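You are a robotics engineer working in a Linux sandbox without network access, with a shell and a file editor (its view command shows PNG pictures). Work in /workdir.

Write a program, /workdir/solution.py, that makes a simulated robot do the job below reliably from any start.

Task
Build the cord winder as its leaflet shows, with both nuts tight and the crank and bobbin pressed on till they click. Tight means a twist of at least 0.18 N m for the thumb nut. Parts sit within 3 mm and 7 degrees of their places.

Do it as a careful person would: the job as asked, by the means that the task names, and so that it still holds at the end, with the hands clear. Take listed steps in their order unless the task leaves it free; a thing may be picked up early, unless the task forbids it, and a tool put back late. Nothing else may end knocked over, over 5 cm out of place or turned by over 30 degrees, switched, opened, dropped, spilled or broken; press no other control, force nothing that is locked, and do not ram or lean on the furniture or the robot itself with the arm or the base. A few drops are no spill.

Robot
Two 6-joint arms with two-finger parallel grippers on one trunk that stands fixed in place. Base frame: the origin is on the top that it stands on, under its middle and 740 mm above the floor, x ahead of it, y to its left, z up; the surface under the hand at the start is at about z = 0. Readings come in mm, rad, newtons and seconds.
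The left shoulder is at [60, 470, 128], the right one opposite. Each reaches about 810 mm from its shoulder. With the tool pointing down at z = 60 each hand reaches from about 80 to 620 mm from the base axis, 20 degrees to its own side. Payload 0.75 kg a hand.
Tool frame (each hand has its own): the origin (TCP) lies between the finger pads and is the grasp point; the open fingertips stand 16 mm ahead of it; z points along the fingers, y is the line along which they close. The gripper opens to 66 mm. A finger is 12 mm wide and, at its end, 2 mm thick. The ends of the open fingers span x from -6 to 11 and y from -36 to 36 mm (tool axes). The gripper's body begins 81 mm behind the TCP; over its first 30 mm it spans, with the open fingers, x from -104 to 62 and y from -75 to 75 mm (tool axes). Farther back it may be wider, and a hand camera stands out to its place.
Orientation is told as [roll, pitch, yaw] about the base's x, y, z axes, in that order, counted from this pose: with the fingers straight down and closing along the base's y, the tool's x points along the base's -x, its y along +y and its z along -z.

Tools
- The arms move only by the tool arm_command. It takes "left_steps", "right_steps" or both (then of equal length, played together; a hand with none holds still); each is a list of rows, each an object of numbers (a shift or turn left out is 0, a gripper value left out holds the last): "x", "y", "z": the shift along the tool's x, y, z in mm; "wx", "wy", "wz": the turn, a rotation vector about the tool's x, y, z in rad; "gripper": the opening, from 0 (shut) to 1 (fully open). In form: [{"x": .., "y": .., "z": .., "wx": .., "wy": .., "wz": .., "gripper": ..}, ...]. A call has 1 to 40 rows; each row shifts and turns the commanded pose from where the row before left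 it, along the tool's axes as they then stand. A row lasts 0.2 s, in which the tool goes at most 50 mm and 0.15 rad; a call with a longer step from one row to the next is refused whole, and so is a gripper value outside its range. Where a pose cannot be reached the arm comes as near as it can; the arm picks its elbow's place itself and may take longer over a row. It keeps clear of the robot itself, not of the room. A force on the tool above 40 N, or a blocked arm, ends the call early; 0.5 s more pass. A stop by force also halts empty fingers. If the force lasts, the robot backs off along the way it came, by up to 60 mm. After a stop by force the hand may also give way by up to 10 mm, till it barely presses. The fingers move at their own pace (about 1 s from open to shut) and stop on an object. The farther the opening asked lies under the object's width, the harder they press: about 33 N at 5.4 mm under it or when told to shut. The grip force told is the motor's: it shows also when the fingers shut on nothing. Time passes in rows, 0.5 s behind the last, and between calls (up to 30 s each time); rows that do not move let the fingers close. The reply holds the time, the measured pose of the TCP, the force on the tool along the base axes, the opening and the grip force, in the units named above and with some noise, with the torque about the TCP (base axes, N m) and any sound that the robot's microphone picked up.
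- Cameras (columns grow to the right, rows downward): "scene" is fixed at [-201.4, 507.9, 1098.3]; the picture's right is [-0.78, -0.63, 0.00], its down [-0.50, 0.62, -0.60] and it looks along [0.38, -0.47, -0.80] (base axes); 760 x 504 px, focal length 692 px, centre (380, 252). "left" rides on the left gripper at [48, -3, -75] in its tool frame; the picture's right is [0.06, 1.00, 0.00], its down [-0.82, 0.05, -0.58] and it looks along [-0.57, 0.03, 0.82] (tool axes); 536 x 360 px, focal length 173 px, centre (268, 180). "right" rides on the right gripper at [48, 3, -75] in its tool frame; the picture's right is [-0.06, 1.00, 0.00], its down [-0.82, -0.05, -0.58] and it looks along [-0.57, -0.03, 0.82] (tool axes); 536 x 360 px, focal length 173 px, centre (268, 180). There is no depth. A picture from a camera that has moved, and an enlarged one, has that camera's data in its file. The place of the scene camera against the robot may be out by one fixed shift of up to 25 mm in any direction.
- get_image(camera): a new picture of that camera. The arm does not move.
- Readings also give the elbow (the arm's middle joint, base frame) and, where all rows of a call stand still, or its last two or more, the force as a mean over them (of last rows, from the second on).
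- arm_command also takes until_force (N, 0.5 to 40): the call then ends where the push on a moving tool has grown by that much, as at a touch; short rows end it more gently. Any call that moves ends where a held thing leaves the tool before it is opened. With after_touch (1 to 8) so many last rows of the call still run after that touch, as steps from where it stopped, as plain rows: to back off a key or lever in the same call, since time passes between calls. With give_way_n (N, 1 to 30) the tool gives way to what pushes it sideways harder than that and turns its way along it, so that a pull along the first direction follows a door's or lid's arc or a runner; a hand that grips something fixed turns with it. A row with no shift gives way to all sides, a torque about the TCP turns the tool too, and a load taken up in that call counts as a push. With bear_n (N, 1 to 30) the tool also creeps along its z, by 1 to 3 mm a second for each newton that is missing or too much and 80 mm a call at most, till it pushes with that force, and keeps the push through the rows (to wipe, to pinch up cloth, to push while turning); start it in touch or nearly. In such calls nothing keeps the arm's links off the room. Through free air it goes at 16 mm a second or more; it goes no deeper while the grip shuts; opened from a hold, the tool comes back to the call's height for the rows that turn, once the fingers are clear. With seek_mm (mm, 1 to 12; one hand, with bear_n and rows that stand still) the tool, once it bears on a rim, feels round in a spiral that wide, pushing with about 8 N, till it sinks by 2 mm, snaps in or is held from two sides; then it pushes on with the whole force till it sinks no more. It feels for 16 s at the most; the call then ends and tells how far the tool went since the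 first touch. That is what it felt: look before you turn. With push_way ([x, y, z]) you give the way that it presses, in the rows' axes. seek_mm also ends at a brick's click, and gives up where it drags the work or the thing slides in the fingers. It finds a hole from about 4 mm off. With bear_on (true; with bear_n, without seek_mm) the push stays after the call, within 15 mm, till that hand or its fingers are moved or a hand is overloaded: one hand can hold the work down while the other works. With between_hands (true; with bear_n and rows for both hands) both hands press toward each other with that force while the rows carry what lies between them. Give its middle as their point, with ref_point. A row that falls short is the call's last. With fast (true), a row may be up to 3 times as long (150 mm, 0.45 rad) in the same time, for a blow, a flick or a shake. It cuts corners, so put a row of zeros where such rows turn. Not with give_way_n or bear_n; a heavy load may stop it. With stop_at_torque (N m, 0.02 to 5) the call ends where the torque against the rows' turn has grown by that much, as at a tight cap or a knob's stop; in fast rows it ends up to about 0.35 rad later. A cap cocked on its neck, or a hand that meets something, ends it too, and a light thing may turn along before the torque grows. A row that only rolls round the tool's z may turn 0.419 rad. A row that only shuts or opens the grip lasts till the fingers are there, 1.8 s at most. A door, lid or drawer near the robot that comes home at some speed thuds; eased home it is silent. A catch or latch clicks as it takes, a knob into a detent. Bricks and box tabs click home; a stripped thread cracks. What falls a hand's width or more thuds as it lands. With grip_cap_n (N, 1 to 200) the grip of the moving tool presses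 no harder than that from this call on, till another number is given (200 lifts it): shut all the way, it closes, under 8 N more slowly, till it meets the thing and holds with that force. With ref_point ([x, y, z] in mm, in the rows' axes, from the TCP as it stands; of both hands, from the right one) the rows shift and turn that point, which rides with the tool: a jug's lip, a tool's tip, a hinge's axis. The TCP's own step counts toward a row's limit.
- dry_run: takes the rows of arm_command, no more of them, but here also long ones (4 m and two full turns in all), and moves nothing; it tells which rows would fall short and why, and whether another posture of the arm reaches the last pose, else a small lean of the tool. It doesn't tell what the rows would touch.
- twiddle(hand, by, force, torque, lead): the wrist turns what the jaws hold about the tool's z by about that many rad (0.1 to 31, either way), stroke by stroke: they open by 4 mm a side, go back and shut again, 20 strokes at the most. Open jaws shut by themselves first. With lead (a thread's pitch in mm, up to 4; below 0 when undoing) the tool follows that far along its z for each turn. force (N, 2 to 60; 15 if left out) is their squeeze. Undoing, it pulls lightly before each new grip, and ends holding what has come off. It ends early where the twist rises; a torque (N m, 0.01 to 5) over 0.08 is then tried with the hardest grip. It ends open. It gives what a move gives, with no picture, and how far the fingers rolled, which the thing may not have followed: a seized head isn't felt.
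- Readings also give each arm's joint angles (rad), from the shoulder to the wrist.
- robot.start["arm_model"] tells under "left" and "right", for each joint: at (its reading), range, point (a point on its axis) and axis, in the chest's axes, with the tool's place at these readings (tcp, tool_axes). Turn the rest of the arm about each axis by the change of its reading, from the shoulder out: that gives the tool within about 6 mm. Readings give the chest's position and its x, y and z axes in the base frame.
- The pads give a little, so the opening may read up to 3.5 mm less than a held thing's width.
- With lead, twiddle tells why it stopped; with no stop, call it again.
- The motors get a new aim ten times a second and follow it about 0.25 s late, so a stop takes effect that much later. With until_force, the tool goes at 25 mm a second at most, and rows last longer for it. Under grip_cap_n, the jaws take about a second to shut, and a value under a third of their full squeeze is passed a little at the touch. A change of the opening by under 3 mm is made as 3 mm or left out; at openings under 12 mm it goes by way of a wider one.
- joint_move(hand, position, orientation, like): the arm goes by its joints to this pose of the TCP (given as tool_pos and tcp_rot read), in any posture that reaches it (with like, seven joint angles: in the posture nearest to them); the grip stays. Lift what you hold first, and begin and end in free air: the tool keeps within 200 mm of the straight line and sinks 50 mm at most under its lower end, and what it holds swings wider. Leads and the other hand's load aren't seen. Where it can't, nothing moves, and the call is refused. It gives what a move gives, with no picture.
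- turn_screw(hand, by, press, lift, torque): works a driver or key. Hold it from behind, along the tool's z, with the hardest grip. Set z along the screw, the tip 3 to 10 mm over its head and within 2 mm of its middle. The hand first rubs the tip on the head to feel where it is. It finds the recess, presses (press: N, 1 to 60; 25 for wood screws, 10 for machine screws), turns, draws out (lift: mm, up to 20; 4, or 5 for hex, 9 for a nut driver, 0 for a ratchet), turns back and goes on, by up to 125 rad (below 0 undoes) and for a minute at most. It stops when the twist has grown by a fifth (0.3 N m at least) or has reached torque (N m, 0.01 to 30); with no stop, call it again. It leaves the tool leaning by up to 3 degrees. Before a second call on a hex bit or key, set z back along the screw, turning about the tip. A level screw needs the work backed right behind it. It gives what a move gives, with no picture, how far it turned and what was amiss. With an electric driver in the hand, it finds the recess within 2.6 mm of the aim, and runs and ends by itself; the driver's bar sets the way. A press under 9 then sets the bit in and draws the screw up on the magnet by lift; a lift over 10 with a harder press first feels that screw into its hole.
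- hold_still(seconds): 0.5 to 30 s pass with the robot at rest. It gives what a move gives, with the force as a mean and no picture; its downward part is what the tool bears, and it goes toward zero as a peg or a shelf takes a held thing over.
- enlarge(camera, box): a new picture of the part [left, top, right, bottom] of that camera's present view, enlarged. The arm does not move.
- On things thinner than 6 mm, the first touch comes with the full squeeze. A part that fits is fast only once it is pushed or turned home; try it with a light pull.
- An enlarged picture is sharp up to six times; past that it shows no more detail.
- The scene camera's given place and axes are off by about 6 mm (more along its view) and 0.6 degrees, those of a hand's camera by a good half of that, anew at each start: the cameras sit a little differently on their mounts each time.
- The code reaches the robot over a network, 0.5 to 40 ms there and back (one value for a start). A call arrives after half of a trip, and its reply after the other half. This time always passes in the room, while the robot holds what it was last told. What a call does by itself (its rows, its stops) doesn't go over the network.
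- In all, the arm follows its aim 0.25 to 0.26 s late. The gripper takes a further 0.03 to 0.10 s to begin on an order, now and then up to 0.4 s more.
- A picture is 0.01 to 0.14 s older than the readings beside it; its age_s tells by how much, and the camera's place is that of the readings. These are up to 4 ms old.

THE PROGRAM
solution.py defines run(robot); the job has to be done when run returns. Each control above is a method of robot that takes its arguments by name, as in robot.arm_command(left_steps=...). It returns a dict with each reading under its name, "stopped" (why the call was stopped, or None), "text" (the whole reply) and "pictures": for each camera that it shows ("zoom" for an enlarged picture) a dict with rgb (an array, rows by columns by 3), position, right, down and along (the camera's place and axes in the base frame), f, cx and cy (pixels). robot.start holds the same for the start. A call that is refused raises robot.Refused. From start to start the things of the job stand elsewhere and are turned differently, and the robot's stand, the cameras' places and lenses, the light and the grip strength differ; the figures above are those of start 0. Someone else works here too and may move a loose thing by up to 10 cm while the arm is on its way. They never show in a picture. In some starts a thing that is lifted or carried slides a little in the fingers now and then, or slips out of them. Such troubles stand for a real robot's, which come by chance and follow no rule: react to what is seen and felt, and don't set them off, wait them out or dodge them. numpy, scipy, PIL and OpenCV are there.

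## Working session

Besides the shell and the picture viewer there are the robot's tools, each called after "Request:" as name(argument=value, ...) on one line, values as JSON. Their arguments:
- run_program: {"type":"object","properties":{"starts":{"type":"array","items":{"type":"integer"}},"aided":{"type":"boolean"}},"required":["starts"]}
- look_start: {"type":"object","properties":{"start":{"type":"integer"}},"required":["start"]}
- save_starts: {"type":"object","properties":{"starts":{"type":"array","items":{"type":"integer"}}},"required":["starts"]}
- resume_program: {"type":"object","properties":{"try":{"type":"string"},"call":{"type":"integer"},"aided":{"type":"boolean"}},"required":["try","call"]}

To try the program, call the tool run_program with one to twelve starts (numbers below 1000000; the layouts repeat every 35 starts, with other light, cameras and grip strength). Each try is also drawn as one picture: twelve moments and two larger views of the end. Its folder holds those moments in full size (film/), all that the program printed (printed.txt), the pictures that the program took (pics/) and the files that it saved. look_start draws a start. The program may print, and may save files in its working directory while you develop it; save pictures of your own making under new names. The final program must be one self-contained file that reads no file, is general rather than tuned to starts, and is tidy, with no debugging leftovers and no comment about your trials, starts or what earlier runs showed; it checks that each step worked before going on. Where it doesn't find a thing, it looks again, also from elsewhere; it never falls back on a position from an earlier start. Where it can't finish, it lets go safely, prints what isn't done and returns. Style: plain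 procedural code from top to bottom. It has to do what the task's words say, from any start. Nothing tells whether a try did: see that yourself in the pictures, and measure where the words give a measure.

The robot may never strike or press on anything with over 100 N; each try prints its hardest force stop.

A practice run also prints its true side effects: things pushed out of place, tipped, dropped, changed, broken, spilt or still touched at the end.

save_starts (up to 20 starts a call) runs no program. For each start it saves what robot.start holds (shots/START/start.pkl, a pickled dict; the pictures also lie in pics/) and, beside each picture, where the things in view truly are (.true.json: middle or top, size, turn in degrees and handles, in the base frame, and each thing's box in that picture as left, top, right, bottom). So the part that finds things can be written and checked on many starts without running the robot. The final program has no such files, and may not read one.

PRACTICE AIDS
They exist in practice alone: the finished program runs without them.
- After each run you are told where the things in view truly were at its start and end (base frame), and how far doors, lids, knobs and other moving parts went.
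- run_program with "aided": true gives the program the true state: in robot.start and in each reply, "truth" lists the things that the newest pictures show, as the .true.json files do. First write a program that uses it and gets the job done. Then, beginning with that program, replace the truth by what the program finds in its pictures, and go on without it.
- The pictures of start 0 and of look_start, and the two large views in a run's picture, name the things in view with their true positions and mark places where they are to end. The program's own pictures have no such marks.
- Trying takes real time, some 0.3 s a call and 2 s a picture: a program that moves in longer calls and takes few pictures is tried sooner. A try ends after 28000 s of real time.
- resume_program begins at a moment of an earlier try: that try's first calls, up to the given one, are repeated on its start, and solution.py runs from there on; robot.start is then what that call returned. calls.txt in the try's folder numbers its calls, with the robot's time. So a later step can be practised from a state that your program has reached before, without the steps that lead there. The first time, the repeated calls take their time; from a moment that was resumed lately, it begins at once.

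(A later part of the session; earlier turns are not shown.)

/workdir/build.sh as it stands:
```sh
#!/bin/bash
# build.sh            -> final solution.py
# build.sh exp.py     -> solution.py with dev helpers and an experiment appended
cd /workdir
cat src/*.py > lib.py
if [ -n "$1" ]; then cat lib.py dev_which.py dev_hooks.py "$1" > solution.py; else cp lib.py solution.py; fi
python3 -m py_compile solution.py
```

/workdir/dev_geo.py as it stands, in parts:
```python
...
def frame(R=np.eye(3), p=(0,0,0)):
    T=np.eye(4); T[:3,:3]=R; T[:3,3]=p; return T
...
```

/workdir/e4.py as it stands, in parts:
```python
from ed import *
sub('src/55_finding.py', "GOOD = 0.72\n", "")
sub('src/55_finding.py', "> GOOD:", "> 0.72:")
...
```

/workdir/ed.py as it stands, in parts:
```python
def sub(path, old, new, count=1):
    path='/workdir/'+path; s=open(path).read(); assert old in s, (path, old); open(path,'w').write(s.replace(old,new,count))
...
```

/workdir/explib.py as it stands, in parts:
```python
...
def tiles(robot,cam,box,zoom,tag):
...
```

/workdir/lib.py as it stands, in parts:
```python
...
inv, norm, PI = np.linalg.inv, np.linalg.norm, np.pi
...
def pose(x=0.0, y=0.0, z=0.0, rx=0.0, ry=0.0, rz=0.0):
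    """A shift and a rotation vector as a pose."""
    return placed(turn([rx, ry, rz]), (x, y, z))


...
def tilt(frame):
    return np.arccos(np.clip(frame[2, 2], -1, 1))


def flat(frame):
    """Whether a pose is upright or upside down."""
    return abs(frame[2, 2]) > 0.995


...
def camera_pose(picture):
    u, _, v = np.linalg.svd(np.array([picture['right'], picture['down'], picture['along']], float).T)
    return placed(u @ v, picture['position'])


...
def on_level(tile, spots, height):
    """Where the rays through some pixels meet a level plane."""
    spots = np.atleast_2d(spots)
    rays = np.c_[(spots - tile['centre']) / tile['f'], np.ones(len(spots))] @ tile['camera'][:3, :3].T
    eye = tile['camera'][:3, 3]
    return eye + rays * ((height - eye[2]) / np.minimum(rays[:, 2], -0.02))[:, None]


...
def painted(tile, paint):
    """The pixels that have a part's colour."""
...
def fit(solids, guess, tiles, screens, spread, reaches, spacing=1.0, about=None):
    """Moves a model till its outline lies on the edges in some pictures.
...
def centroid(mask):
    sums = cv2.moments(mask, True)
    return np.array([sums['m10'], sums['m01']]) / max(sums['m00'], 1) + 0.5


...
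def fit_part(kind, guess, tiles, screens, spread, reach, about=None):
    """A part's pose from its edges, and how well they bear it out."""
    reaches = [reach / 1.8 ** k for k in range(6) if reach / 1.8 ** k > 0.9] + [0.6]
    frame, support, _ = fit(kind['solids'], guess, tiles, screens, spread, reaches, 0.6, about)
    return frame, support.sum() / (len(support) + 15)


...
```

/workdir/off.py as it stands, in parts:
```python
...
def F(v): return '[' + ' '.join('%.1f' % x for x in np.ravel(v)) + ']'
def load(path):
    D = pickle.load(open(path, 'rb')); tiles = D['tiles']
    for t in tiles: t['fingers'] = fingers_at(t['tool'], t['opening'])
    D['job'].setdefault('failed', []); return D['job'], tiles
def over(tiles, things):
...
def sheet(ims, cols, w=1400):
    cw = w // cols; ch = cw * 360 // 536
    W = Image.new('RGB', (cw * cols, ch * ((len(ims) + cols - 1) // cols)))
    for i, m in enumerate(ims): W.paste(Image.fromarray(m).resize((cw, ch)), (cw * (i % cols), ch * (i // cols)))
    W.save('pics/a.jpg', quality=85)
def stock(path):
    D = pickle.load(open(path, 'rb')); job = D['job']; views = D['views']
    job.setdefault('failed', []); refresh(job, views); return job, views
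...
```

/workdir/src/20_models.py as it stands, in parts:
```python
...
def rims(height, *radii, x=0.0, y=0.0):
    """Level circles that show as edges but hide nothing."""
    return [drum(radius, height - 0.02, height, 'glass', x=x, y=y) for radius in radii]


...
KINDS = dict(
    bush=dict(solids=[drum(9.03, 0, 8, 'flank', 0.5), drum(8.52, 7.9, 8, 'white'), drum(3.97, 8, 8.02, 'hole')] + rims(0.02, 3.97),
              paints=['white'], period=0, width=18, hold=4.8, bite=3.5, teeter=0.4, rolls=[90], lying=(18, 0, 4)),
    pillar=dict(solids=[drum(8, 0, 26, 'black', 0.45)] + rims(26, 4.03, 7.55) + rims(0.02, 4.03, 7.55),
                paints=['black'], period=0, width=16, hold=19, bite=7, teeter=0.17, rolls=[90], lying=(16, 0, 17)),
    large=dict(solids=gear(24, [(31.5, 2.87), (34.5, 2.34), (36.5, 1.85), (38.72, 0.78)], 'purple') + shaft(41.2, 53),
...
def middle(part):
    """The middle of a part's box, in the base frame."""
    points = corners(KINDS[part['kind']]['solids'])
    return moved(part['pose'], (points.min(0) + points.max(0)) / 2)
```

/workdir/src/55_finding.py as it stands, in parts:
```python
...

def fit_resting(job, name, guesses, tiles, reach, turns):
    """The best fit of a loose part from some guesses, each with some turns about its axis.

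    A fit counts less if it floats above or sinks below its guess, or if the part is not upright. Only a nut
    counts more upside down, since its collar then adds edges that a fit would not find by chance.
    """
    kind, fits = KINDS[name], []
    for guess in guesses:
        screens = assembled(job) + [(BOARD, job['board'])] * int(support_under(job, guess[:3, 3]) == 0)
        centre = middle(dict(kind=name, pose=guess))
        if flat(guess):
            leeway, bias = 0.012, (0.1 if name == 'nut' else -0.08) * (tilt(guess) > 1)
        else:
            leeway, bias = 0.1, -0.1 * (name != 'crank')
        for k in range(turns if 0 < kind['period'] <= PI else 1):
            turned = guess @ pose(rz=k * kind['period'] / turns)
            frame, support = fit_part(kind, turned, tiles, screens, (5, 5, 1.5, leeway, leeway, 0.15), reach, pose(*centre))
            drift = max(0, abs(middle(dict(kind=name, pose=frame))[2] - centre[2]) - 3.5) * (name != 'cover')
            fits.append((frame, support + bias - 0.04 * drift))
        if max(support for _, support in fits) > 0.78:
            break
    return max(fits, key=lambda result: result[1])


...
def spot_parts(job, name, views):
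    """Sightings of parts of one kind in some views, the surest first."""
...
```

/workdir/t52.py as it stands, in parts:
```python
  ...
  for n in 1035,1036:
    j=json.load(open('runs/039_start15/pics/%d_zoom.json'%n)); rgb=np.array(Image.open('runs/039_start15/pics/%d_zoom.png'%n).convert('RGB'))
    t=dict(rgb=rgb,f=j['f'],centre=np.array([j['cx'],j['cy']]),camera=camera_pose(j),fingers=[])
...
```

```bash
cd /workdir && sed -n '/1031\//,/1109\//p' runs/039_start15/log.txt | cut -c1-220; ls runs/039_start15/pics | awk -F_ '$1>1020 && $1<1090' | grep png | tr '\n' ' '; ls runs/039_start15/*.pkl
```

```text
1031/1387 stock 31s bobbin[486.9 -321.7]1.72 crank[189.8 132.2]1.68* nut[330.0 -393.7]1.66* spool[415.9 -500.7]1.65 guide[240.8 80.1]1.56
1031/1387 choose second thumb nut [330.0 -393.7 6.0] score 1.66 right lean 50 relay 6s
1035/1430  find ('[0.2 1.1 -0.5]', 'sup 0.80 score 1.50')
1035/1430    truth ['[321.0, -396.0, 7.0] tilt 180'] seen tilt 179
1041/1442   poise miss 1.27 calls 2
1043/1444   dip left 0.1 calls 2 force [0.4 0.5 2.5] off [-0.2 -1.6
1044/1446   shut to 24.7 force 33.2
1048/1451   load sup 0.69 d [-0.1 0.2 0.0 0.1 -0.3 0.2] held [-0.8 0.1 9.2] open 24.7
1051/1469   load sup 0.69 d [0.0 -0.0 0.0 -0.0 -0.1 0.0] held [-0.7 0.2 9.2] open 24.7
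1057/1480   poise miss 0.88 calls 1
1061/1484   dip left 1.2 calls 4 force [0.4 -6.0 14.6] off [0.5 0.2
1065/1490  set down [120.2 -174.3 12.6]
1065/1490 choose second thumb nut [126.7 -174.2 12.6] score 1.50 right lean 34 relay 9s
1068/1506  find ('[-0.4 -7.3 -1.2]', 'sup 0.61 score 1.56')
1068/1506    truth ['[119.0, -183.0, 13.0] tilt 90'] seen tilt 90
1073/1516   poise miss 0.34 calls 1
1075/1518   dip left 0.6 calls 2 force [-0.1 -1.6 2.7] off [-0.3 -1.0
1076/1519   shut to 24.3 force 32.9
1080/1524   load sup 0.69 d [0.1 -0.0 0.8 -0.1 -0.3 -0.1] held [-6.8 0.0 14.3] open 24.3
1083/1536   load sup 0.70 d [-0.0 -0.0 0.1 0.1 0.0 0.0] held [-6.7 0.0 14.2] open 24.3
1089/1546   poise miss 1.03 calls 1
1091/1548   dip left 0.5 calls 2 force [-0.6 -0.5 1.7] off [-0.1 0.7 
1095/1554  set down [161.3 -153.5 0.0]
1095/1554 choose second thumb nut [161.3 -153.5 6.5] score 1.50 right lean -0 direct 1s
1098/1561  find ('[-0.7 1.3 -1.1]', 'sup 0.68 score 1.60')
1098/1561    truth ['[152.0, -155.0, 7.0] tilt 0'] seen tilt 0
1103/1571   poise miss 1.12 calls 1
1104/1572   dip left 0.0 calls 1 force [-0.6 -4.4 1.0] off [-0.9 0.8
1105/1572   shut to 24.3 force 33.6
1109/1578   load sup 0.72 d [-0.0 0.0 0.1 -0.0 -0.2 0.0] held [0.9 -0.0 20.0] open 24.3
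1022_zoom.png 1035_zoom.png 1036_zoom.png 1037_zoom.png 1038_zoom.png 1041_zoom.png 1042_zoom.png 1043_zoom.png 1044_zoom.png 1046_zoom.png 1051_zoom.png 1052_zoom.png 1053_zoom.png 1054_zoom.png 1057_zoom.png 1058_zoom.png 1059_zoom.png 1060_zoom.png 1063_zoom.png 1064_zoom.png 1065_zoom.png 1066_zoom.png 1069_zoom.png 1070_zoom.png 1071_zoom.png 1072_zoom.png 1075_zoom.png 1076_zoom.png 1077_zoom.png 1078_zoom.png 1082_zoom.png 1083_zoom.png 1084_zoom.png 1085_zoom.png 1088_zoom.png 1089_zoom.png runs/039_start15/ck_1287.pkl
runs/039_start15/ck_965.pkl
runs/039_start15/seated_1280_0.pkl
runs/039_start15/seated_1280_1.pkl
runs/039_start15/seated_987_0.pkl
runs/039_start15/seated_987_1.pkl
runs/039_start15/stock_1031.pkl
```

```bash
cd /workdir && ls runs/039_start15 | head -5; awk '{print}' runs/039_start15/calls.txt | grep -nE " 14[0-9][0-9]\.| 13[89][0-9]\." | grep enlarge | cut -c1-160 | tail -12
```

```text
calls.txt
ck_1287.pkl
ck_965.pkl
film
film.png
1022:1022 1382.4 s enlarge
1023:1023 1382.5 s enlarge
1024:1024 1382.5 s enlarge
1025:1025 1382.6 s enlarge
1028:1028 1387.1 s enlarge
1029:1029 1387.1 s enlarge
1030:1030 1387.2 s enlarge
1031:1031 1387.2 s enlarge
1035:1035 1430.1 s enlarge
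1039:1039 1436.8 s enlarge
1048:1048 1450.8 s enlarge
1051:1051 1469.2 s enlarge
```

```bash
cd /workdir && ls runs/039_start15/pics | grep png | awk -F_ '{print $1}' | sort -n | tail -3; ls runs/039_start15/pics | grep -c png; grep -c enlarge runs/039_start15/calls.txt; head -c 600 runs/039_start15/pics/1035_zoom.json; echo; python3 - <<'E'
import json,glob
R='runs/039_start15/pics/'
rows=[]
for p in glob.glob(R+'*_zoom.json'):
    j=json.load(open(p)); n=int(p.split('/')[-1].split('_')[0]); rows.append((n,j['f'],j['position']))
rows.sort()
for r in rows[-32:]: print(r)
E
```

```text
1349
1350
1352
74
382
{"position": [359.3, -166.3, 281.8], "right": [-0.7666, 0.6362, 0.0864], "down": [0.5759, 0.6219, 0.5306], "along": [0.2838, 0.4565, -0.8432], "f": 346.7, "cx": 536.0, "cy": 360.0, "age_s": 0.112}
(1130, 976.7, [216.1, -183.0, 144.5])
(1134, 1007.8, [212.9, -187.5, 66.7])
(1142, 969.1, [212.4, -188.0, 151.7])
(1145, 965.9, [161.1, -143.6, 193.3])
(1160, 1040.2, [163.1, -210.4, 187.2])
(1164, 1027.9, [160.1, -208.0, 105.6])
(1171, 978.1, [158.0, -207.0, 192.7])
(1176, 346.7, [323.6, -207.7, 182.4])
(1177, 346.7, [323.6, -207.7, 182.4])
(1178, 346.7, [323.6, -207.7, 182.4])
(1179, 346.7, [323.6, -207.7, 182.4])
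(1181, 978.1, [323.5, -207.7, 182.4])
(1183, 1039.4, [323.5, -207.7, 182.4])
(1187, 978.1, [324.0, -155.9, 160.2])
(1195, 981.2, [323.8, -156.7, 149.0])
(1199, 921.8, [366.4, -186.5, 149.9])
(1209, 920.9, [366.9, -186.6, 149.3])
(1219, 932.9, [366.8, -187.2, 149.4])
(1229, 938.5, [367.2, -186.9, 149.2])
(1239, 934.3, [366.3, -187.1, 147.9])
(1260, 940.5, [366.0, -186.2, 148.1])
(1286, 948.5, [366.6, -186.1, 148.5])
(1290, 1031.3, [362.7, -183.9, 153.5])
(1319, 905.7, [363.7, -189.3, 141.9])
(1328, 911.1, [315.2, -253.6, 146.2])
(1332, 1031.6, [313.5, -253.8, 157.9])
(1345, 1040.2, [308.0, -252.2, 189.1])
(1347, 346.7, [308.0, -252.3, 189.1])
(1348, 346.7, [308.0, -252.3, 189.1])
(1349, 346.7, [308.0, -252.3, 189.1])
(1350, 346.7, [308.0, -252.3, 189.1])
(1352, 1040.2, [307.9, -252.4, 189.1])
```

```bash
cd /workdir && ls runs/039_start15/pics | grep png | sort -n | awk -F_ '$1>1085 && $1<1135' | tr '\n' ' '; python3 - <<'E'
from PIL import Image
import glob
fs=sorted([p for p in glob.glob('runs/039_start15/pics/*_zoom.png') if 1090<int(p.split('/')[-1].split('_')[0])<1135])
W=Image.new('RGB',(268*5,180*2))
for i,p in enumerate(fs[:10]): W.paste(Image.open(p).resize((268,180)),(268*(i%5),180*(i//5)))
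W.save('pics/a.jpg'); print(fs[:10])
E
```

```text
1088_zoom.png 1089_zoom.png 1090_zoom.png 1091_zoom.png 1096_zoom.png 1100_zoom.png 1109_zoom.png 1112_zoom.png 1130_zoom.png 1134_zoom.png ['runs/039_start15/pics/1091_zoom.png', 'runs/039_start15/pics/1096_zoom.png', 'runs/039_start15/pics/1100_zoom.png', 'runs/039_start15/pics/1109_zoom.png', 'runs/039_start15/pics/1112_zoom.png', 'runs/039_start15/pics/1130_zoom.png', 'runs/039_start15/pics/1134_zoom.png']
```

View /workdir/pics/a.jpg

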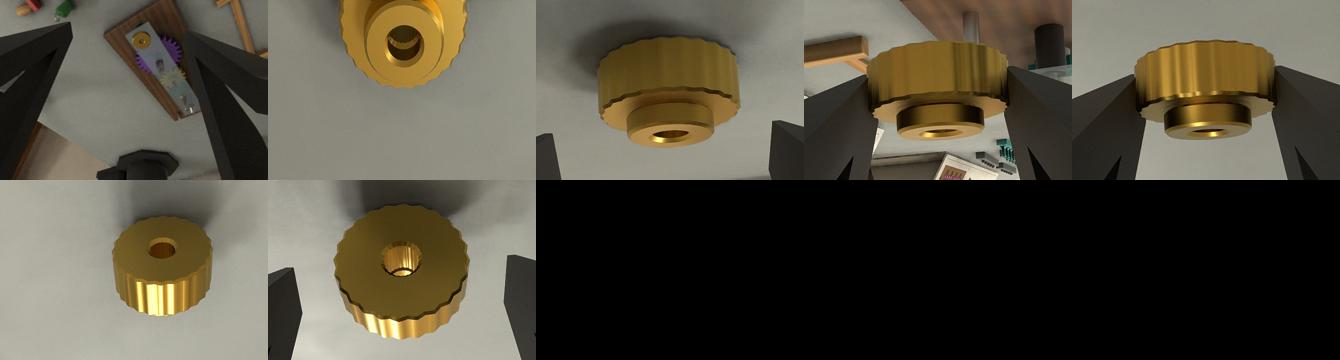

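```bash
cd /workdir && cat > t53.py <<'E'
from off import *
import json,glob
COL=rims(0.02,7.8)
def ring(f,tiles,reach=2):
    _,s,_=fit(COL,f,tiles,[],(0.3,0.3,0.3,1e-3,1e-3,1e-3),(reach,),0.6)
    return np.percentile(np.r_[s,0],[25,40]).round(2), len(s)
def tile_of(p):
    j=json.load(open(p.replace('.png','.json'))); rgb=np.array(Image.open(p).convert('RGB'))
    return dict(rgb=rgb,f=j['f'],centre=np.array([j['cx'],j['cy']]),camera=camera_pose(j),fingers=[])
ims=[]
for n in 1096,1100,1160,1164:
    t=tile_of('runs/039_start15/pics/%d_zoom.png'%n)
    c=on_level(t,centroid(painted(t,'brass')),8)[0]
    best={}
    for k,g in enumerate((pose(c[0],c[1],0), pose(c[0],c[1],13,rx=PI))):
        fs=[fit_part(KINDS['nut'],pose(dx,dy)@g,[t],[],(8,8,8,0.08,0.08,0.15),6,pose(c[0],c[1],6.5)) for dx in (-5,0,5) for dy in (-5,0,5)]
        best[k]=max(fs,key=lambda r:r[1])
    print(n,'up %.2f flip %.2f'%(best[0][1],best[1][1]),ring(best[1][0],[t]),ring(best[1][0],[t],1))
    ims+=over([t],[(KINDS['nut']['solids'],best[1][0])])
sheet(ims,4)
E
python3 t53.py
```

```text
1096 up 0.60 flip 0.70 (array([0.73, 0.81]), 72) (array([0.73, 0.77]), 72)
1100 up 0.51 flip 0.73 (array([0.84, 0.86]), 56) (array([0.84, 0.85]), 56)
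1160 up 0.57 flip 0.38 (array([0., 0.]), 77) (array([0., 0.]), 77)
1164 up 0.72 flip 0.53 (array([0.  , 0.03]), 77) (array([0., 0.]), 77)
```

View /workdir/pics/a.jpg

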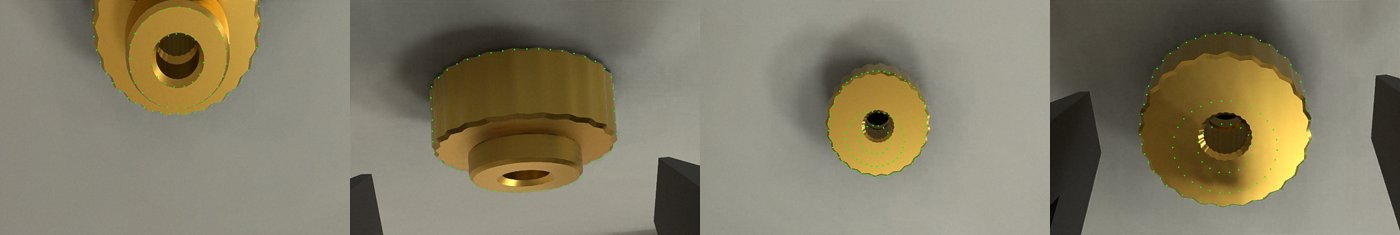

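```bash
cd /workdir && cat ed.py && python3 - <<'E'
from ed import *
sub('src/55_finding.py', '''def fit_resting(job, name, guesses, tiles, reach, turns):
    """The best fit of a loose part from some guesses, each with some turns about its axis.

    A fit counts less if it floats above or sinks below its guess, or if the part is not upright. Only a nut
    counts more upside down, since its collar then adds edges that a fit would not find by chance.
    """
''', '''def shows_collar(frame, tiles):
    """Whether a view is sharp enough to show the collar of an upside-down nut, and shows its rim all round."""
    support = fit(rims(0, 7.8), frame, tiles, [], (0.3, 0.3, 0.3, 0.001, 0.001, 0.001), (1,), 0.6)[1]
    return norm(frame[:3, 3] - tiles[0]['camera'][:3, 3]) < 0.8 * tiles[0]['f'] and np.percentile(np.r_[support, 0], 25) > 0.4


def fit_resting(job, name, guesses, tiles, reach, turns):
    """The best fit of a loose part from some guesses, each with some turns about its axis.

    A fit counts less if it floats above or sinks below its guess, or if the part is not upright.
    """
''')
sub('src/55_finding.py', '''        if flat(guess):
            leeway, bias = 0.012, (0.1 if name == 'nut' else -0.08) * (tilt(guess) > 1)
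        else:
            leeway, bias = 0.1, -0.1 * (name != 'crank')
''', '''        leeway, bias = (0.012, -0.08 * (tilt(guess) > 1)) if flat(guess) else (0.1, -0.1 * (name != 'crank'))
''')
sub('src/55_finding.py', '''            fits.append((frame, support + bias - 0.04 * drift))
''', '''            if name == 'nut' and flat(guess) and tilt(guess) > 1:
                bias = 0.1 if shows_collar(frame, tiles) else -0.3
            fits.append((frame, support + bias - 0.04 * drift))
''')
E
./build.sh; cat > t54.py <<'E'
from off import *
import glob,sys
from multiprocessing import Pool
def one(p):
    try: job,views=stock(p)
    except Exception as e: return p+' ERR'
    job.setdefault('misses',[])
    found=spot_parts(job,'nut',views)
    return p[5:]+' '+' '.join('%s%.2f%s'%(F(middle(x)[:2]),x['score'],'*%.0f'%(57.3*tilt(x['pose'])) if tilt(x['pose'])>0.5 else '') for x in found[:3])
if __name__=='__main__':
    ps=sorted(glob.glob('runs/0[34]*/stock_*.pkl'))
    with Pool(6) as P: R=P.map(one,ps)
    print(len(R)); print('\n'.join(r for r in R if '*' in r or 'ERR' in r))
E
nproc; time OMP_NUM_THREADS=1 python3 t54.py
```

```text
def sub(path, old, new, count=1):
    path='/workdir/'+path; s=open(path).read(); assert old in s, (path, old); open(path,'w').write(s.replace(old,new,count))
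def between(path, a, b, new):
    path='/workdir/'+path; s=open(path).read(); i=s.index(a); j=s.index(b,i) if b else len(s); open(path,'w').write(s[:i]+new+s[j:])
2
101
033_start0/stock_1305.pkl [543.6 -179.9]0.90 [567.3 -252.8]0.86*76
033_start0/stock_131.pkl [298.2 -290.2]1.55 [384.0 -361.1]1.51 [328.9 270.1]1.04*95
033_start1/stock_942.pkl [534.6 -166.3]1.16 [542.2 -9.1]0.95*90 [546.9 37.3]0.94
033_start1/stock_992.pkl [534.2 -166.3]1.10 [407.1 -121.0]0.98*70 [540.4 -12.8]0.96
033_start5/stock_893.pkl [147.6 -278.6]1.22 [641.9 -263.0]1.17*77 [426.3 247.6]1.13*91
033_start5/stock_943.pkl [147.4 -278.6]1.54 [426.5 247.6]1.14*91 [641.8 -263.4]1.11*76
033_start7/stock_131.pkl [230.8 -446.5]1.56 [183.4 -254.5]1.55 [305.4 278.1]1.19*96
034_start10/stock_1054.pkl [453.3 -167.2]1.12*69 [386.0 287.8]1.07*90 [585.8 -248.2]0.99*78
034_start10/stock_143.pkl [122.3 -352.4]1.59 [306.3 -338.6]1.56 [385.5 291.5]1.15*96
034_start11/stock_1010.pkl [308.2 77.2]1.10*96 [449.0 -64.4]1.08*85 [622.6 -227.8]1.03
034_start11/stock_1062.pkl [463.7 -204.5]1.00*82 [604.3 -204.3]0.96 [308.0 75.1]0.95*91
034_start11/stock_131.pkl [164.8 -338.0]1.56 [269.9 -360.7]1.47 [393.3 287.9]1.22*86
034_start13/stock_137.pkl [391.4 -416.7]1.62 [383.4 -485.8]1.50 [388.5 303.3]1.11*87
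034_start9/stock_131.pkl [151.6 -237.7]1.57 [370.3 -352.6]1.54 [337.1 294.7]1.12*94
035_start10/stock_1281.pkl [386.5 287.1]1.15*92 [455.1 -166.6]1.13*66 [584.7 -246.8]0.98*79
035_start10/stock_143.pkl [122.1 -352.5]1.56 [305.9 -338.5]1.55 [385.6 290.8]1.15*96
035_start11/stock_1245.pkl [462.5 -204.5]1.01*82 [602.2 -204.2]0.96 [628.6 -274.0]0.91*74
035_start11/stock_131.pkl [163.7 -337.8]1.62 [269.1 -360.9]1.49 [392.5 287.7]1.25*86
035_start11/stock_605.pkl [163.3 -337.3]1.55 [269.9 -361.9]1.53 [307.6 77.4]1.10*96
035_start12/stock_155.pkl [271.8 -515.8]1.62 [228.4 -325.3]1.53 [335.3 294.9]1.14*94
035_start12/stock_587.pkl [228.1 -325.6]1.64 [272.2 -516.4]1.60 [594.4 -289.3]1.15*75
035_start14/stock_131.pkl [53.8 -214.8]1.66 [433.8 -308.9]1.61 [386.2 282.7]1.24*84
035_start15/stock_768.pkl [330.6 -394.1]1.68*180 [246.4 -460.9]1.62 [612.4 -209.9]1.19
035_start16/stock_1199.pkl [177.8 25.8]1.01*90 [237.1 -312.2]0.83 [543.7 -161.2]0.81
035_start16/stock_131.pkl [368.4 -334.1]1.61 [168.3 -385.9]1.54 [383.3 65.9]1.07*98
036_start17/stock_301.pkl [298.1 -310.9]1.64 [122.9 -102.1]1.59 [378.8 151.4]1.20*90
036_start18/stock_137.pkl [560.5 -434.2]1.65 [364.7 -456.4]1.60 [619.2 -258.0]0.97*75
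036_start2/stock_137.pkl [159.6 -334.4]1.62 [181.3 -108.2]1.59 [224.4 120.9]1.05*78
036_start2/stock_223.pkl [180.3 -107.9]1.55 [159.2 -334.1]1.53 [339.2 350.1]1.14*88
036_start2/stock_453.pkl [159.5 -334.5]1.58 [181.5 -108.6]1.58 [526.0 -307.0]1.06*77
036_start3/stock_161.pkl [515.4 -364.6]1.71 [444.6 -423.0]1.60 [385.4 290.5]1.10*94
037_start15/stock_770.pkl [330.5 -393.8]1.68*180 [246.7 -461.3]1.61 [612.9 -210.1]1.18
038_start3/stock_794.pkl [515.3 -364.8]1.72 [444.4 -423.2]1.68 [327.0 142.3]1.03*93
039_start15/stock_1031.pkl [330.0 -393.7]1.66*180 [485.0 -183.9]0.91 [615.8 -256.3]0.83*76
041_start0/stock_131.pkl [298.3 -289.6]1.56 [384.0 -360.6]1.53 [330.0 269.2]1.04*87
041_start1/stock_131.pkl [408.8 -195.4]1.55 [216.4 -311.7]1.48 [540.1 -7.7]1.10*113
041_start1/stock_439.pkl [217.1 -311.6]1.60 [408.8 -195.9]1.58 [372.0 216.3]1.08*99
041_start7/stock_131.pkl [230.9 -446.6]1.56 [183.3 -254.7]1.56 [306.6 278.8]1.18*82
041_start7/stock_208.pkl [231.7 -445.6]1.66 [183.4 -254.6]1.59 [417.4 77.2]1.16*89
041_start7/stock_356.pkl [183.4 -254.3]1.64 [231.3 -446.5]1.59 [306.1 278.4]1.16*99
041_start9/stock_131.pkl [151.7 -236.9]1.56 [370.3 -351.9]1.55 [336.6 295.4]1.11*93
042_start36/stock_644.pkl [216.7 -311.1]1.65 [408.8 -195.7]1.62 [418.0 -118.1]0.96*83
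042_start36/stock_694.pkl [216.4 -311.8]1.63 [409.4 -196.3]1.56 [405.6 -121.0]1.04*84
042_start37/stock_660.pkl [159.5 -334.4]1.55 [180.7 -108.3]1.50 [339.3 347.5]1.06*86
042_start42/stock_131.pkl [231.7 -446.6]1.56 [184.1 -254.5]1.53 [307.2 279.0]1.13*82
042_start53/stock_137.pkl [364.8 -455.4]1.64 [560.7 -432.9]1.62 [386.3 307.6]1.04*90
042_start53/stock_951.pkl [452.1 -426.3]1.54*87 [484.3 -189.9]1.07*74 [383.0 65.6]1.01*82
043_start1/stock_627.pkl [409.7 -196.5]1.60 [216.8 -312.1]1.50 [415.4 -122.5]0.98*84
043_start1/stock_723.pkl [217.5 -312.8]1.60 [409.7 -197.2]1.56 [373.1 216.8]1.06*100
043_start12/stock_544.pkl [228.9 -324.9]1.62 [272.9 -515.8]1.58 [596.0 -289.5]1.18*75
043_start12/stock_679.pkl [271.4 -515.3]1.61 [228.6 -324.5]1.47 [435.3 -158.6]1.10*65
043_start16/stock_131.pkl [368.9 -333.8]1.63 [168.8 -386.1]1.54 [383.0 65.9]1.07*98
043_start16/stock_609.pkl [369.3 -333.5]1.63 [168.5 -386.1]1.59 [382.9 65.5]1.11*98
043_start16/stock_743.pkl [368.4 -333.9]1.57 [168.3 -385.7]1.49 [384.3 62.9]1.10*85
043_start2/stock_137.pkl [159.2 -334.5]1.66 [180.5 -108.9]1.60 [224.1 121.1]1.03*77
043_start2/stock_634.pkl [180.0 -108.2]1.53 [158.5 -334.3]1.53 [338.8 350.6]1.16*88
043_start2/stock_733.pkl [159.0 -334.9]1.65 [178.6 -108.8]1.54 [522.0 -306.6]1.00*100
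043_start4/stock_613.pkl [409.6 -265.4]1.66 [176.0 -188.5]1.51 [335.7 352.2]1.13*87
043_start4/stock_701.pkl [409.3 -265.7]1.60 [176.1 -189.3]1.59 [439.7 -170.8]1.16*95
043_start7/stock_131.pkl [183.1 -254.4]1.56 [231.0 -446.9]1.56 [306.7 278.8]1.19*82
043_start7/stock_612.pkl [231.7 -445.6]1.65 [183.3 -254.8]1.58 [305.6 277.3]1.14*81
043_start7/stock_748.pkl [183.3 -254.2]1.63 [231.7 -446.6]1.59 [308.1 274.0]1.18*100
real	4m26.417s
user	8m41.516s
sys	0m5.928s
```

```bash
cd /workdir && cat coverdrop.py && (echo; echo "SEED, DROPS = 1, 7"; cat coverdrop.py) > exp.py && ./build.sh exp.py
```

```text
DEV['limit'] = 6500
DEV['seen'] = {}
def _note(r, dt, *a):
    T = DEV.get('truth') or []
    T = T.get('things', T) if isinstance(T, dict) else T
    for t in T: DEV['seen'][t['name']] = t
_wrap('snap', _note)
def _true(job):
    t, b = DEV['seen'].get('gear cover'), DEV['seen'].get('winder base')
    if not t or not b: return None
    return t['centre'], t.get('yaw'), t.get('tilt'), t.get('foot_top_z'), 'base', b['centre'], b.get('yaw')
def _stock(r, dt, job, views):
    if len(job['built']) < 8: return
    L('   TRUE', _true(job), 'SEEN', [(F(middle(p)), F(N(inv(job['board']) @ p['pose'])), '%.2f' % p['support']) for p in job['loose'] if p['kind'] == 'cover'])
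    pickle.dump(dict(job=bare(job), views=[slim(v) for v in views], true=_true(job)), open('cov_%d.pkl' % DEV['calls'], 'wb'))
_wrap('take_stock', _stock)
_enter = enter
def enter(job, arm, step):
    if step['kind'] == 'cover' and abs(arm['load']['pose'][0, 3]) < 12 and abs(arm['load']['pose'][2, 2]) > 0.8: return None
    return _enter(job, arm, step)


def run(robot):
    robot = Counted(robot); rng = np.random.default_rng(int(abs(robot.start['right_tool_pos'][1]) * 10) + SEED)
    job = dict(arms={hand: make_arm(robot, hand, CLICKS) for hand in ('left', 'right')}, top=66.0, built=[], surveys=0, misses=[], failed=[], upturned=False)
    chart_room(job, np.zeros(GRID.shape[:2], bool)); DEV['job'] = job
    get_ready(job); mishaps = 0
    while len(job['built']) < 8 and mishaps < 6:
        step = STEPS[len(job['built'])]
        try: finish(job, *(regain if mishaps else bring)(job, step), step)
        except Exception as e: L('mishap', repr(e)); mishaps += 1
        else: mishaps = 0
    step = STEPS[8]
    for k in range(DROPS + 1):
        mishaps = int(k > 0)
        while mishaps < 5:
            try:
                arm, seat = (regain if mishaps else bring)(job, step)
                if seat is not None:
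                    lower(job, arm, step, seat); L('SEATED', F(N(inv(job['board'] @ seat) @ tool_pose(arm) @ arm['load']['pose'])))
                    if k < DROPS:
                        for h in 60, 75, 90, 105: slide(arm, tool_for(job, arm, seat, h), pace=6)
                break
            except Exception as e: L('mishap', repr(e)); mishaps += 1
        L('GOT' if mishaps < 5 else 'LOST', 'mishaps', mishaps - (k > 0))
        if mishaps == 5 or k == DROPS: break
        for _ in range(50):
            want = job['board'] @ pose(-23 + rng.uniform(-25, 25), rng.uniform(-75, 75), 105, rz=rng.uniform(-0.3, 0.3))
            goal = want @ inv(arm['load']['pose'])
            if reachable(arm, goal) is not None and headroom(job, arm, goal) > 10: break
        try: travel(job, arm, goal)
        except Exception as e: L('mishap', repr(e))
        set_fingers(arm, 66); arm['load'] = None; job['failed'] = []
        L('DROP', F(N(inv(job['board']) @ want)))
    free_hands(job, step)
```

Request:
run_program(starts=[1,2,4,7,12,16], aided=true)

```text
start 1: the program ran to its end; ended at 3218 s after 2178 calls; force stops 0; side effects: none; picture: runs/044_start1/film.png
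truly, at the start (base frame, mm): winder base middle [278.0, -64.0, 33.0], turned -91.0 degrees; white bush middle [325.0, -339.0, 4.0], turned 144.0 degrees; white bush middle [146.0, -36.0, 4.0], turned -32.0 degrees; white bush middle [465.0, -349.0, 4.0], turned -167.0 degrees; large gear middle [93.0, 212.0, 27.0], turned 128.0 degrees; medium gear middle [241.0, 259.0, 9.0], turned -44.0 degrees; small gear middle [98.0, 82.0, 28.0], turned 174.0 degrees; black pillar middle [118.0, -212.0, 13.0], turned -91.0 degrees; black pillar middle [182.0, 13.0, 13.0], turned -135.0 degrees; gear cover middle [411.0, -46.0, 15.0], turned -98.0 degrees; cord spool middle [144.0, -132.0, 25.0], turned -59.0 degrees; cord guide middle [288.0, 122.0, 28.0], turned 149.0 degrees; thumb nut middle [214.0, -311.0, 7.0], turned -128.0 degrees; thumb nut middle [405.0, -194.0, 7.0], turned -55.0 degrees; crank middle [372.0, 197.0, 10.0], turned 121.0 degrees; empty bobbin middle [276.0, -258.0, 15.0], turned -8.0 degrees
truly, at the end (base frame, mm): winder base middle [278.0, -64.0, 33.0], turned -91.0 degrees; large gear middle [279.0, -1.0, 55.0], turned -95.0 degrees; medium gear middle [278.0, -58.0, 37.0], turned -134.0 degrees; small gear middle [278.0, -95.0, 56.0], turned -136.0 degrees; black pillar middle [278.0, -135.0, 33.0], turned 168.0 degrees; black pillar middle [279.0, 54.0, 33.0], turned 137.0 degrees; gear cover middle [428.0, -445.0, 3.0], turned 180.0 degrees; cord spool middle [144.0, -132.0, 25.0], turned -59.0 degrees; cord guide middle [288.0, 122.0, 28.0], turned 149.0 degrees; thumb nut middle [214.0, -311.0, 7.0], turned -128.0 degrees; thumb nut middle [405.0, -194.0, 7.0], turned -55.0 degrees; crank middle [372.0, 197.0, 10.0], turned 121.0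 degrees; empty bobbin middle [276.0, -258.0, 15.0], turned -8.0 degrees; art brush middle [613.0, -491.0, 125.0], turned 25.0 degrees; tall glass middle [604.0, -509.0, 75.0], turned -70.0 degrees; art brush middle [623.0, -499.0, 126.0], turned 28.0 degrees

start 2: the program ran to its end; ended at 2401 s after 1645 calls; force stops 0; side effects: none; picture: runs/044_start2/film.png
truly, at the start (base frame, mm): winder base middle [284.0, -79.0, 33.0], turned 86.0 degrees; white bush middle [64.0, -330.0, 4.0], turned -68.0 degrees; white bush middle [69.0, -129.0, 4.0], turned 162.0 degrees; white bush middle [394.0, -274.0, 4.0], turned -113.0 degrees; large gear middle [255.0, 254.0, 27.0], turned -5.0 degrees; medium gear middle [323.0, 117.0, 9.0], turned -89.0 degrees; small gear middle [448.0, 153.0, 28.0], turned 24.0 degrees; black pillar middle [90.0, -292.0, 13.0], turned -150.0 degrees; black pillar middle [329.0, -438.0, 13.0], turned -58.0 degrees; gear cover middle [409.0, -79.0, 15.0], turned -87.0 degrees; cord spool middle [255.0, -264.0, 25.0], turned 95.0 degrees; cord guide middle [264.0, 166.0, 28.0], turned -69.0 degrees; thumb nut middle [178.0, -108.0, 7.0], turned -108.0 degrees; thumb nut middle [156.0, -334.0, 7.0], turned -126.0 degrees; crank middle [203.0, 134.0, 10.0], turned -20.0 degrees; empty bobbin middle [372.0, -364.0, 15.0], turned 176.0 degrees
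truly, at the end (base frame, mm): winder base middle [283.0, -78.0, 33.0], turned 86.0 degrees; white bush middle [283.0, -83.0, 24.0], turned -178.0 degrees; large gear middle [279.0, -141.0, 55.0], turned -137.0 degrees; medium gear middle [282.0, -84.0, 37.0], turned 34.0 degrees; small gear middle [285.0, -47.0, 56.0], turned -56.0 degrees; black pillar middle [288.0, -6.0, 33.0], turned -35.0 degrees; black pillar middle [275.0, -195.0, 33.0], turned 28.0 degrees; gear cover middle [428.0, 186.0, 3.0], turned -120.0 degrees; cord spool middle [255.0, -264.0, 25.0], turned 95.0 degrees; cord guide middle [264.0, 166.0, 28.0], turned -69.0 degrees; thumb nut middle [175.0, -108.0, 7.0], turned -106.0 degrees; thumb nut middle [156.0, -334.0, 7.0], turned -126.0 degrees; crank middle [203.0, 134.0, 10.0], turned -20.0 degrees; empty bobbin middle [372.0, -364.0, 15.0], turned 176.0 degrees; teal peg bar middle [386.0, 374.0, 13.0], turned -87.0 degrees; yellow peg bar middle [336.0, 378.0, 13.0], turned 91.0 degrees

start 4: the program crashed; ended at 1633 s after 1170 calls; force stops 0; side effects: cw cover is still touched; picture: runs/044_start4/film.png
truly, at the start (base frame, mm): winder base middle [283.0, -52.0, 33.0], turned -93.0 degrees; white bush middle [257.0, -227.0, 4.0], turned -64.0 degrees; white bush middle [303.0, -284.0, 4.0], turned 52.0 degrees; white bush middle [174.0, -231.0, 4.0], turned 2.0 degrees; large gear middle [136.0, 140.0, 27.0], turned 147.0 degrees; medium gear middle [159.0, 15.0, 9.0], turned -102.0 degrees; small gear middle [303.0, 171.0, 28.0], turned 155.0 degrees; black pillar middle [236.0, -357.0, 13.0], turned -103.0 degrees; black pillar middle [210.0, -257.0, 13.0], turned -42.0 degrees; gear cover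 middle [445.0, -98.0, 15.0], turned -86.0 degrees; cord spool middle [469.0, -328.0, 25.0], turned -1.0 degrees; cord guide middle [444.0, 59.0, 28.0], turned -93.0 degrees; thumb nut middle [172.0, -190.0, 7.0], turned -114.0 degrees; thumb nut middle [403.0, -268.0, 7.0], turned -4.0 degrees; crank middle [375.0, 184.0, 10.0], turned 82.0 degrees; empty bobbin middle [66.0, -306.0, 15.0], turned -34.0 degrees
truly, at the end (base frame, mm): winder base middle [283.0, -52.0, 33.0], turned -93.0 degrees; large gear middle [286.0, 11.0, 55.0], turned 55.0 degrees; medium gear middle [283.0, -46.0, 37.0], turned -39.0 degrees; small gear middle [280.0, -83.0, 56.0], turned -133.0 degrees; black pillar middle [290.0, 66.0, 33.0], turned -131.0 degrees; black pillar middle [278.0, -124.0, 33.0], turned -137.0 degrees; gear cover middle [370.0, -412.0, 91.0], turned 179.0 degrees; cord spool middle [469.0, -328.0, 25.0], turned -1.0 degrees; cord guide middle [444.0, 59.0, 28.0], turned -93.0 degrees; thumb nut middle [172.0, -190.0, 7.0], turned -114.0 degrees; thumb nut middle [403.0, -268.0, 7.0], turned -4.0 degrees; crank middle [375.0, 184.0, 10.0], turned 82.0 degrees; empty bobbin middle [66.0, -306.0, 15.0], turned -34.0 degrees; tall glass middle [604.0, -509.0, 75.0], turned -70.0 degrees; art brush middle [613.0, -491.0, 125.0], turned 25.0 degrees; pink peg bar middle [286.0, 374.0, 13.0], turned -92.0 degrees
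1595, in sight_load
    frame, support = max((fit_part(KINDS[load['kind']], pivot @ pose(ry=swing) @ inv(pivot) @ tool @ load['pose'], tiles, [],
                     ~~~^^^^^^^^^^^^^^^^^^^^^^^^^^^^^^^^^^^^^^^^^^^^^^^^^^^^^^^^^^^^^^^^^^^^^^^^^^^^^^^^^^^^^^^^^^^^^^^^^^^^^
                                   np.array(spread) * reach / 2.5, reach, pivot) for swing in swings),
                                   ^^^^^^^^^^^^^^^^^^^^^^^^^^^^^^^^^^^^^^^^^^^^^^^^^^^^^^^^^^^^^^^^^^^
                         key=lambda result: result[1])
                         ^^^^^^^^^^^^^^^^^^^^^^^^^^^^^
  File "solution.py", line 1595, in <genexpr>
    frame, support = max((fit_part(KINDS[load['kind']], pivot @ pose(ry=swing) @ inv(pivot) @ tool @ load['pose'], tiles, [],
                          ~~~~~~~~^^^^^^^^^^^^^^^^^^^^^^^^^^^^^^^^^^^^^^^^^^^^^^^^^^^^^^^^^^^^^^^^^^^^^^^^^^^^^^^^^^^^^^^^^^^
                                   np.array(spread) * reach / 2.5, reach, pivot) for swing in swings),
                                   ^^^^^^^^^^^^^^^^^^^^^^^^^^^^^^^^^^^^^^^^^^^^^
  File "solution.py", line 2095, in g
    try: r = f(*a, **k)
             ~^^^^^^^^^
  File "solution.py", line 1159, in fit_part
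    frame, support, _ = fit(kind['solids'], guess, tiles, screens, spread, reaches, 0.6, about)
                        ~~~^^^^^^^^^^^^^^^^^^^^^^^^^^^^^^^^^^^^^^^^^^^^^^^^^^^^^^^^^^^^^^^^^^^^
  File "solution.py", line 2095, in g
    try: r = f(*a, **k)
             ~^^^^^^^^^
  File "solution.py", line 765, in fit
    system, push, weights = stiffness, -stiffness @ numbers(inv(guess) @ frame), []
                                                    ~~~~~~~^^^^^^^^^^^^^^^^^^^^
  File "solution.py", line 36, in numbers
    return np.r_[frame[:3, 3], Rotation.from_matrix(frame[:3, :3]).as_rotvec()]
                               ~~~~~~~~~~~~~~~~~~~~^^^^^^^^^^^^^^^
  File "scipy/spatial/transform/_rotation.pyx", line 1159, in scipy.spatial.transform._rotation.Rotation.from_matrix
    u, s, vh = gufunc(a, signature=signature)
               ~~~~~~^^^^^^^^^^^^^^^^^^^^^^^^
    raise LinAlgError("SVD did not converge")
numpy.linalg.LinAlgError: SVD did not converge

start 7: the program ran to its end; ended at 2420 s after 1794 calls; force stops 0; side effects: none; picture: runs/044_start7/film.png
truly, at the start (base frame, mm): winder base middle [267.0, -66.0, 33.0], turned -96.0 degrees; white bush middle [117.0, -179.0, 4.0], turned -39.0 degrees; white bush middle [402.0, -285.0, 4.0], turned -39.0 degrees; white bush middle [324.0, -267.0, 4.0], turned 168.0 degrees; large gear middle [134.0, 187.0, 27.0], turned -52.0 degrees; medium gear middle [412.0, 56.0, 9.0], turned 28.0 degrees; small gear middle [352.0, 177.0, 28.0], turned 123.0 degrees; black pillar middle [152.0, -95.0, 13.0], turned -83.0 degrees; black pillar middle [316.0, -379.0, 13.0], turned 120.0 degrees; gear cover middle [405.0, -113.0, 15.0], turned -86.0 degrees; cord spool middle [113.0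, -304.0, 25.0], turned 17.0 degrees; cord guide middle [409.0, 167.0, 28.0], turned 88.0 degrees; thumb nut middle [178.0, -256.0, 7.0], turned 173.0 degrees; thumb nut middle [224.0, -448.0, 7.0], turned 9.0 degrees; crank middle [290.0, 263.0, 10.0], turned 44.0 degrees; empty bobbin middle [368.0, -348.0, 15.0], turned 92.0 degrees
truly, at the end (base frame, mm): winder base middle [261.0, -64.0, 33.0], turned -94.0 degrees; white bush middle [260.0, -96.0, 24.0], turned -177.0 degrees; large gear middle [266.0, -2.0, 55.0], turned -116.0 degrees; medium gear middle [261.0, -59.0, 37.0], turned -84.0 degrees; small gear middle [162.0, -99.0, 11.0], turned -10.0 degrees; black pillar middle [269.0, 53.0, 33.0], turned -124.0 degrees; black pillar middle [256.0, -136.0, 33.0], turned 40.0 degrees; gear cover middle [471.0, 251.0, 3.0], turned -1.0 degrees; cord spool middle [113.0, -304.0, 25.0], turned 17.0 degrees; cord guide middle [409.0, 167.0, 28.0], turned 88.0 degrees; thumb nut middle [178.0, -256.0, 7.0], turned 173.0 degrees; thumb nut middle [224.0, -448.0, 7.0], turned 9.0 degrees; crank middle [290.0, 263.0, 10.0], turned 44.0 degrees; empty bobbin middle [368.0, -348.0, 15.0], turned 92.0 degrees; teal peg bar middle [386.0, 374.0, 13.0], turned -87.0 degrees; yellow peg bar middle [336.0, 378.0, 13.0], turned 91.0 degrees

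start 12: the program ran to its end; ended at 3045 s after 2022 calls; force stops 0; side effects: none; picture: runs/044_start12/film.png
truly, at the start (base frame, mm): winder base middle [271.0, -130.0, 33.0], turned -90.0 degrees; white bush middle [367.0, -357.0, 4.0], turned 168.0 degrees; white bush middle [184.0, -151.0, 4.0], turned -90.0 degrees; white bush middle [375.0, -45.0, 4.0], turned -95.0 degrees; large gear middle [135.0, 130.0, 27.0], turned -174.0 degrees; medium gear middle [335.0, 90.0, 9.0], turned -145.0 degrees; small gear middle [459.0, 159.0, 28.0], turned -23.0 degrees; black pillar middle [120.0, -175.0, 13.0], turned 150.0 degrees; black pillar middle [165.0, -39.0, 13.0], turned 80.0 degrees; gear cover middle [439.0, -84.0, 15.0], turned -93.0 degrees; cord spool middle [256.0, -410.0, 25.0], turned 154.0 degrees; cord guide middle [310.0, 216.0, 28.0], turned -94.0 degrees; thumb nut middle [268.0, -515.0, 7.0], turned -115.0 degrees; thumb nut middle [226.0, -325.0, 7.0], turned -53.0 degrees; crank middle [101.0, 6.0, 10.0], turned -12.0 degrees; empty bobbin middle [133.0, -319.0, 15.0], turned 138.0 degrees
truly, at the end (base frame, mm): winder base middle [270.0, -131.0, 33.0], turned -90.0 degrees; white bush middle [271.0, -162.0, 24.0], turned -103.0 degrees; large gear middle [270.0, -68.0, 55.0], turned 108.0 degrees; medium gear middle [270.0, -126.0, 37.0], turned -67.0 degrees; small gear middle [270.0, -162.0, 56.0], turned 55.0 degrees; black pillar middle [270.0, -203.0, 33.0], turned 50.0 degrees; black pillar middle [270.0, -13.0, 33.0], turned -3.0 degrees; gear cover middle [371.0, -430.0, 3.0], turned 89.0 degrees; cord spool middle [256.0, -410.0, 25.0], turned 154.0 degrees; cord guide middle [310.0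, 216.0, 28.0], turned -94.0 degrees; thumb nut middle [268.0, -515.0, 7.0], turned -115.0 degrees; thumb nut middle [226.0, -325.0, 7.0], turned -53.0 degrees; crank middle [101.0, 6.0, 10.0], turned -12.0 degrees; empty bobbin middle [133.0, -319.0, 15.0], turned 138.0 degrees; pink peg bar middle [286.0, 324.0, 13.0], turned -92.0 degrees; pink peg bar middle [236.0, 328.0, 13.0], turned -87.0 degrees

start 16: the program ran to its end; ended at 3133 s after 2228 calls; force stops 0; side effects: none; picture: runs/044_start16/film.png
truly, at the start (base frame, mm): winder base middle [292.0, -123.0, 33.0], turned -93.0 degrees; white bush middle [196.0, 74.0, 4.0], turned 152.0 degrees; white bush middle [367.0, -415.0, 4.0], turned -109.0 degrees; white bush middle [84.0, -228.0, 4.0], turned 16.0 degrees; large gear middle [221.0, 164.0, 27.0], turned -97.0 degrees; medium gear middle [417.0, 253.0, 9.0], turned 77.0 degrees; small gear middle [133.0, 165.0, 28.0], turned -122.0 degrees; black pillar middle [427.0, -393.0, 13.0], turned 26.0 degrees; black pillar middle [138.0, -25.0, 13.0], turned -172.0 degrees; gear cover middle [411.0, -75.0, 15.0], turned -90.0 degrees; cord spool middle [246.0, -313.0, 25.0], turned 157.0 degrees; cord guide middle [347.0, 212.0, 28.0], turned 166.0 degrees; thumb nut middle [373.0, -332.0, 7.0], turned 158.0 degrees; thumb nut middle [174.0, -387.0, 7.0], turned 84.0 degrees; crank middle [372.0, 83.0, 10.0], turned -38.0 degrees; empty bobbin middle [115.0, -152.0, 15.0], turned 15.0 degrees
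truly, at the end (base frame, mm): winder base middle [292.0, -125.0, 33.0], turned -93.0 degrees; large gear middle [295.0, -62.0, 55.0], turned 159.0 degrees; medium gear middle [292.0, -119.0, 37.0], turned 140.0 degrees; small gear middle [290.0, -156.0, 56.0], turned -20.0 degrees; black pillar middle [299.0, -7.0, 33.0], turned -40.0 degrees; black pillar middle [288.0, -197.0, 33.0], turned 93.0 degrees; gear cover middle [361.0, -446.0, 3.0], turned -179.0 degrees; cord spool middle [246.0, -313.0, 25.0], turned 157.0 degrees; cord guide middle [347.0, 212.0, 28.0], turned 166.0 degrees; thumb nut middle [373.0, -332.0, 7.0], turned 158.0 degrees; thumb nut middle [174.0, -387.0, 7.0], turned 84.0 degrees; crank middle [372.0, 83.0, 10.0], turned -38.0 degrees; empty bobbin middle [115.0, -152.0, 15.0], turned 15.0 degrees; pink peg bar middle [286.0, 374.0, 13.0], turned -92.0 degrees; pink peg bar middle [236.0, 378.0, 13.0], turned -87.0 degrees; yellow peg bar middle [336.0, 378.0, 13.0], turned 91.0 degrees
```

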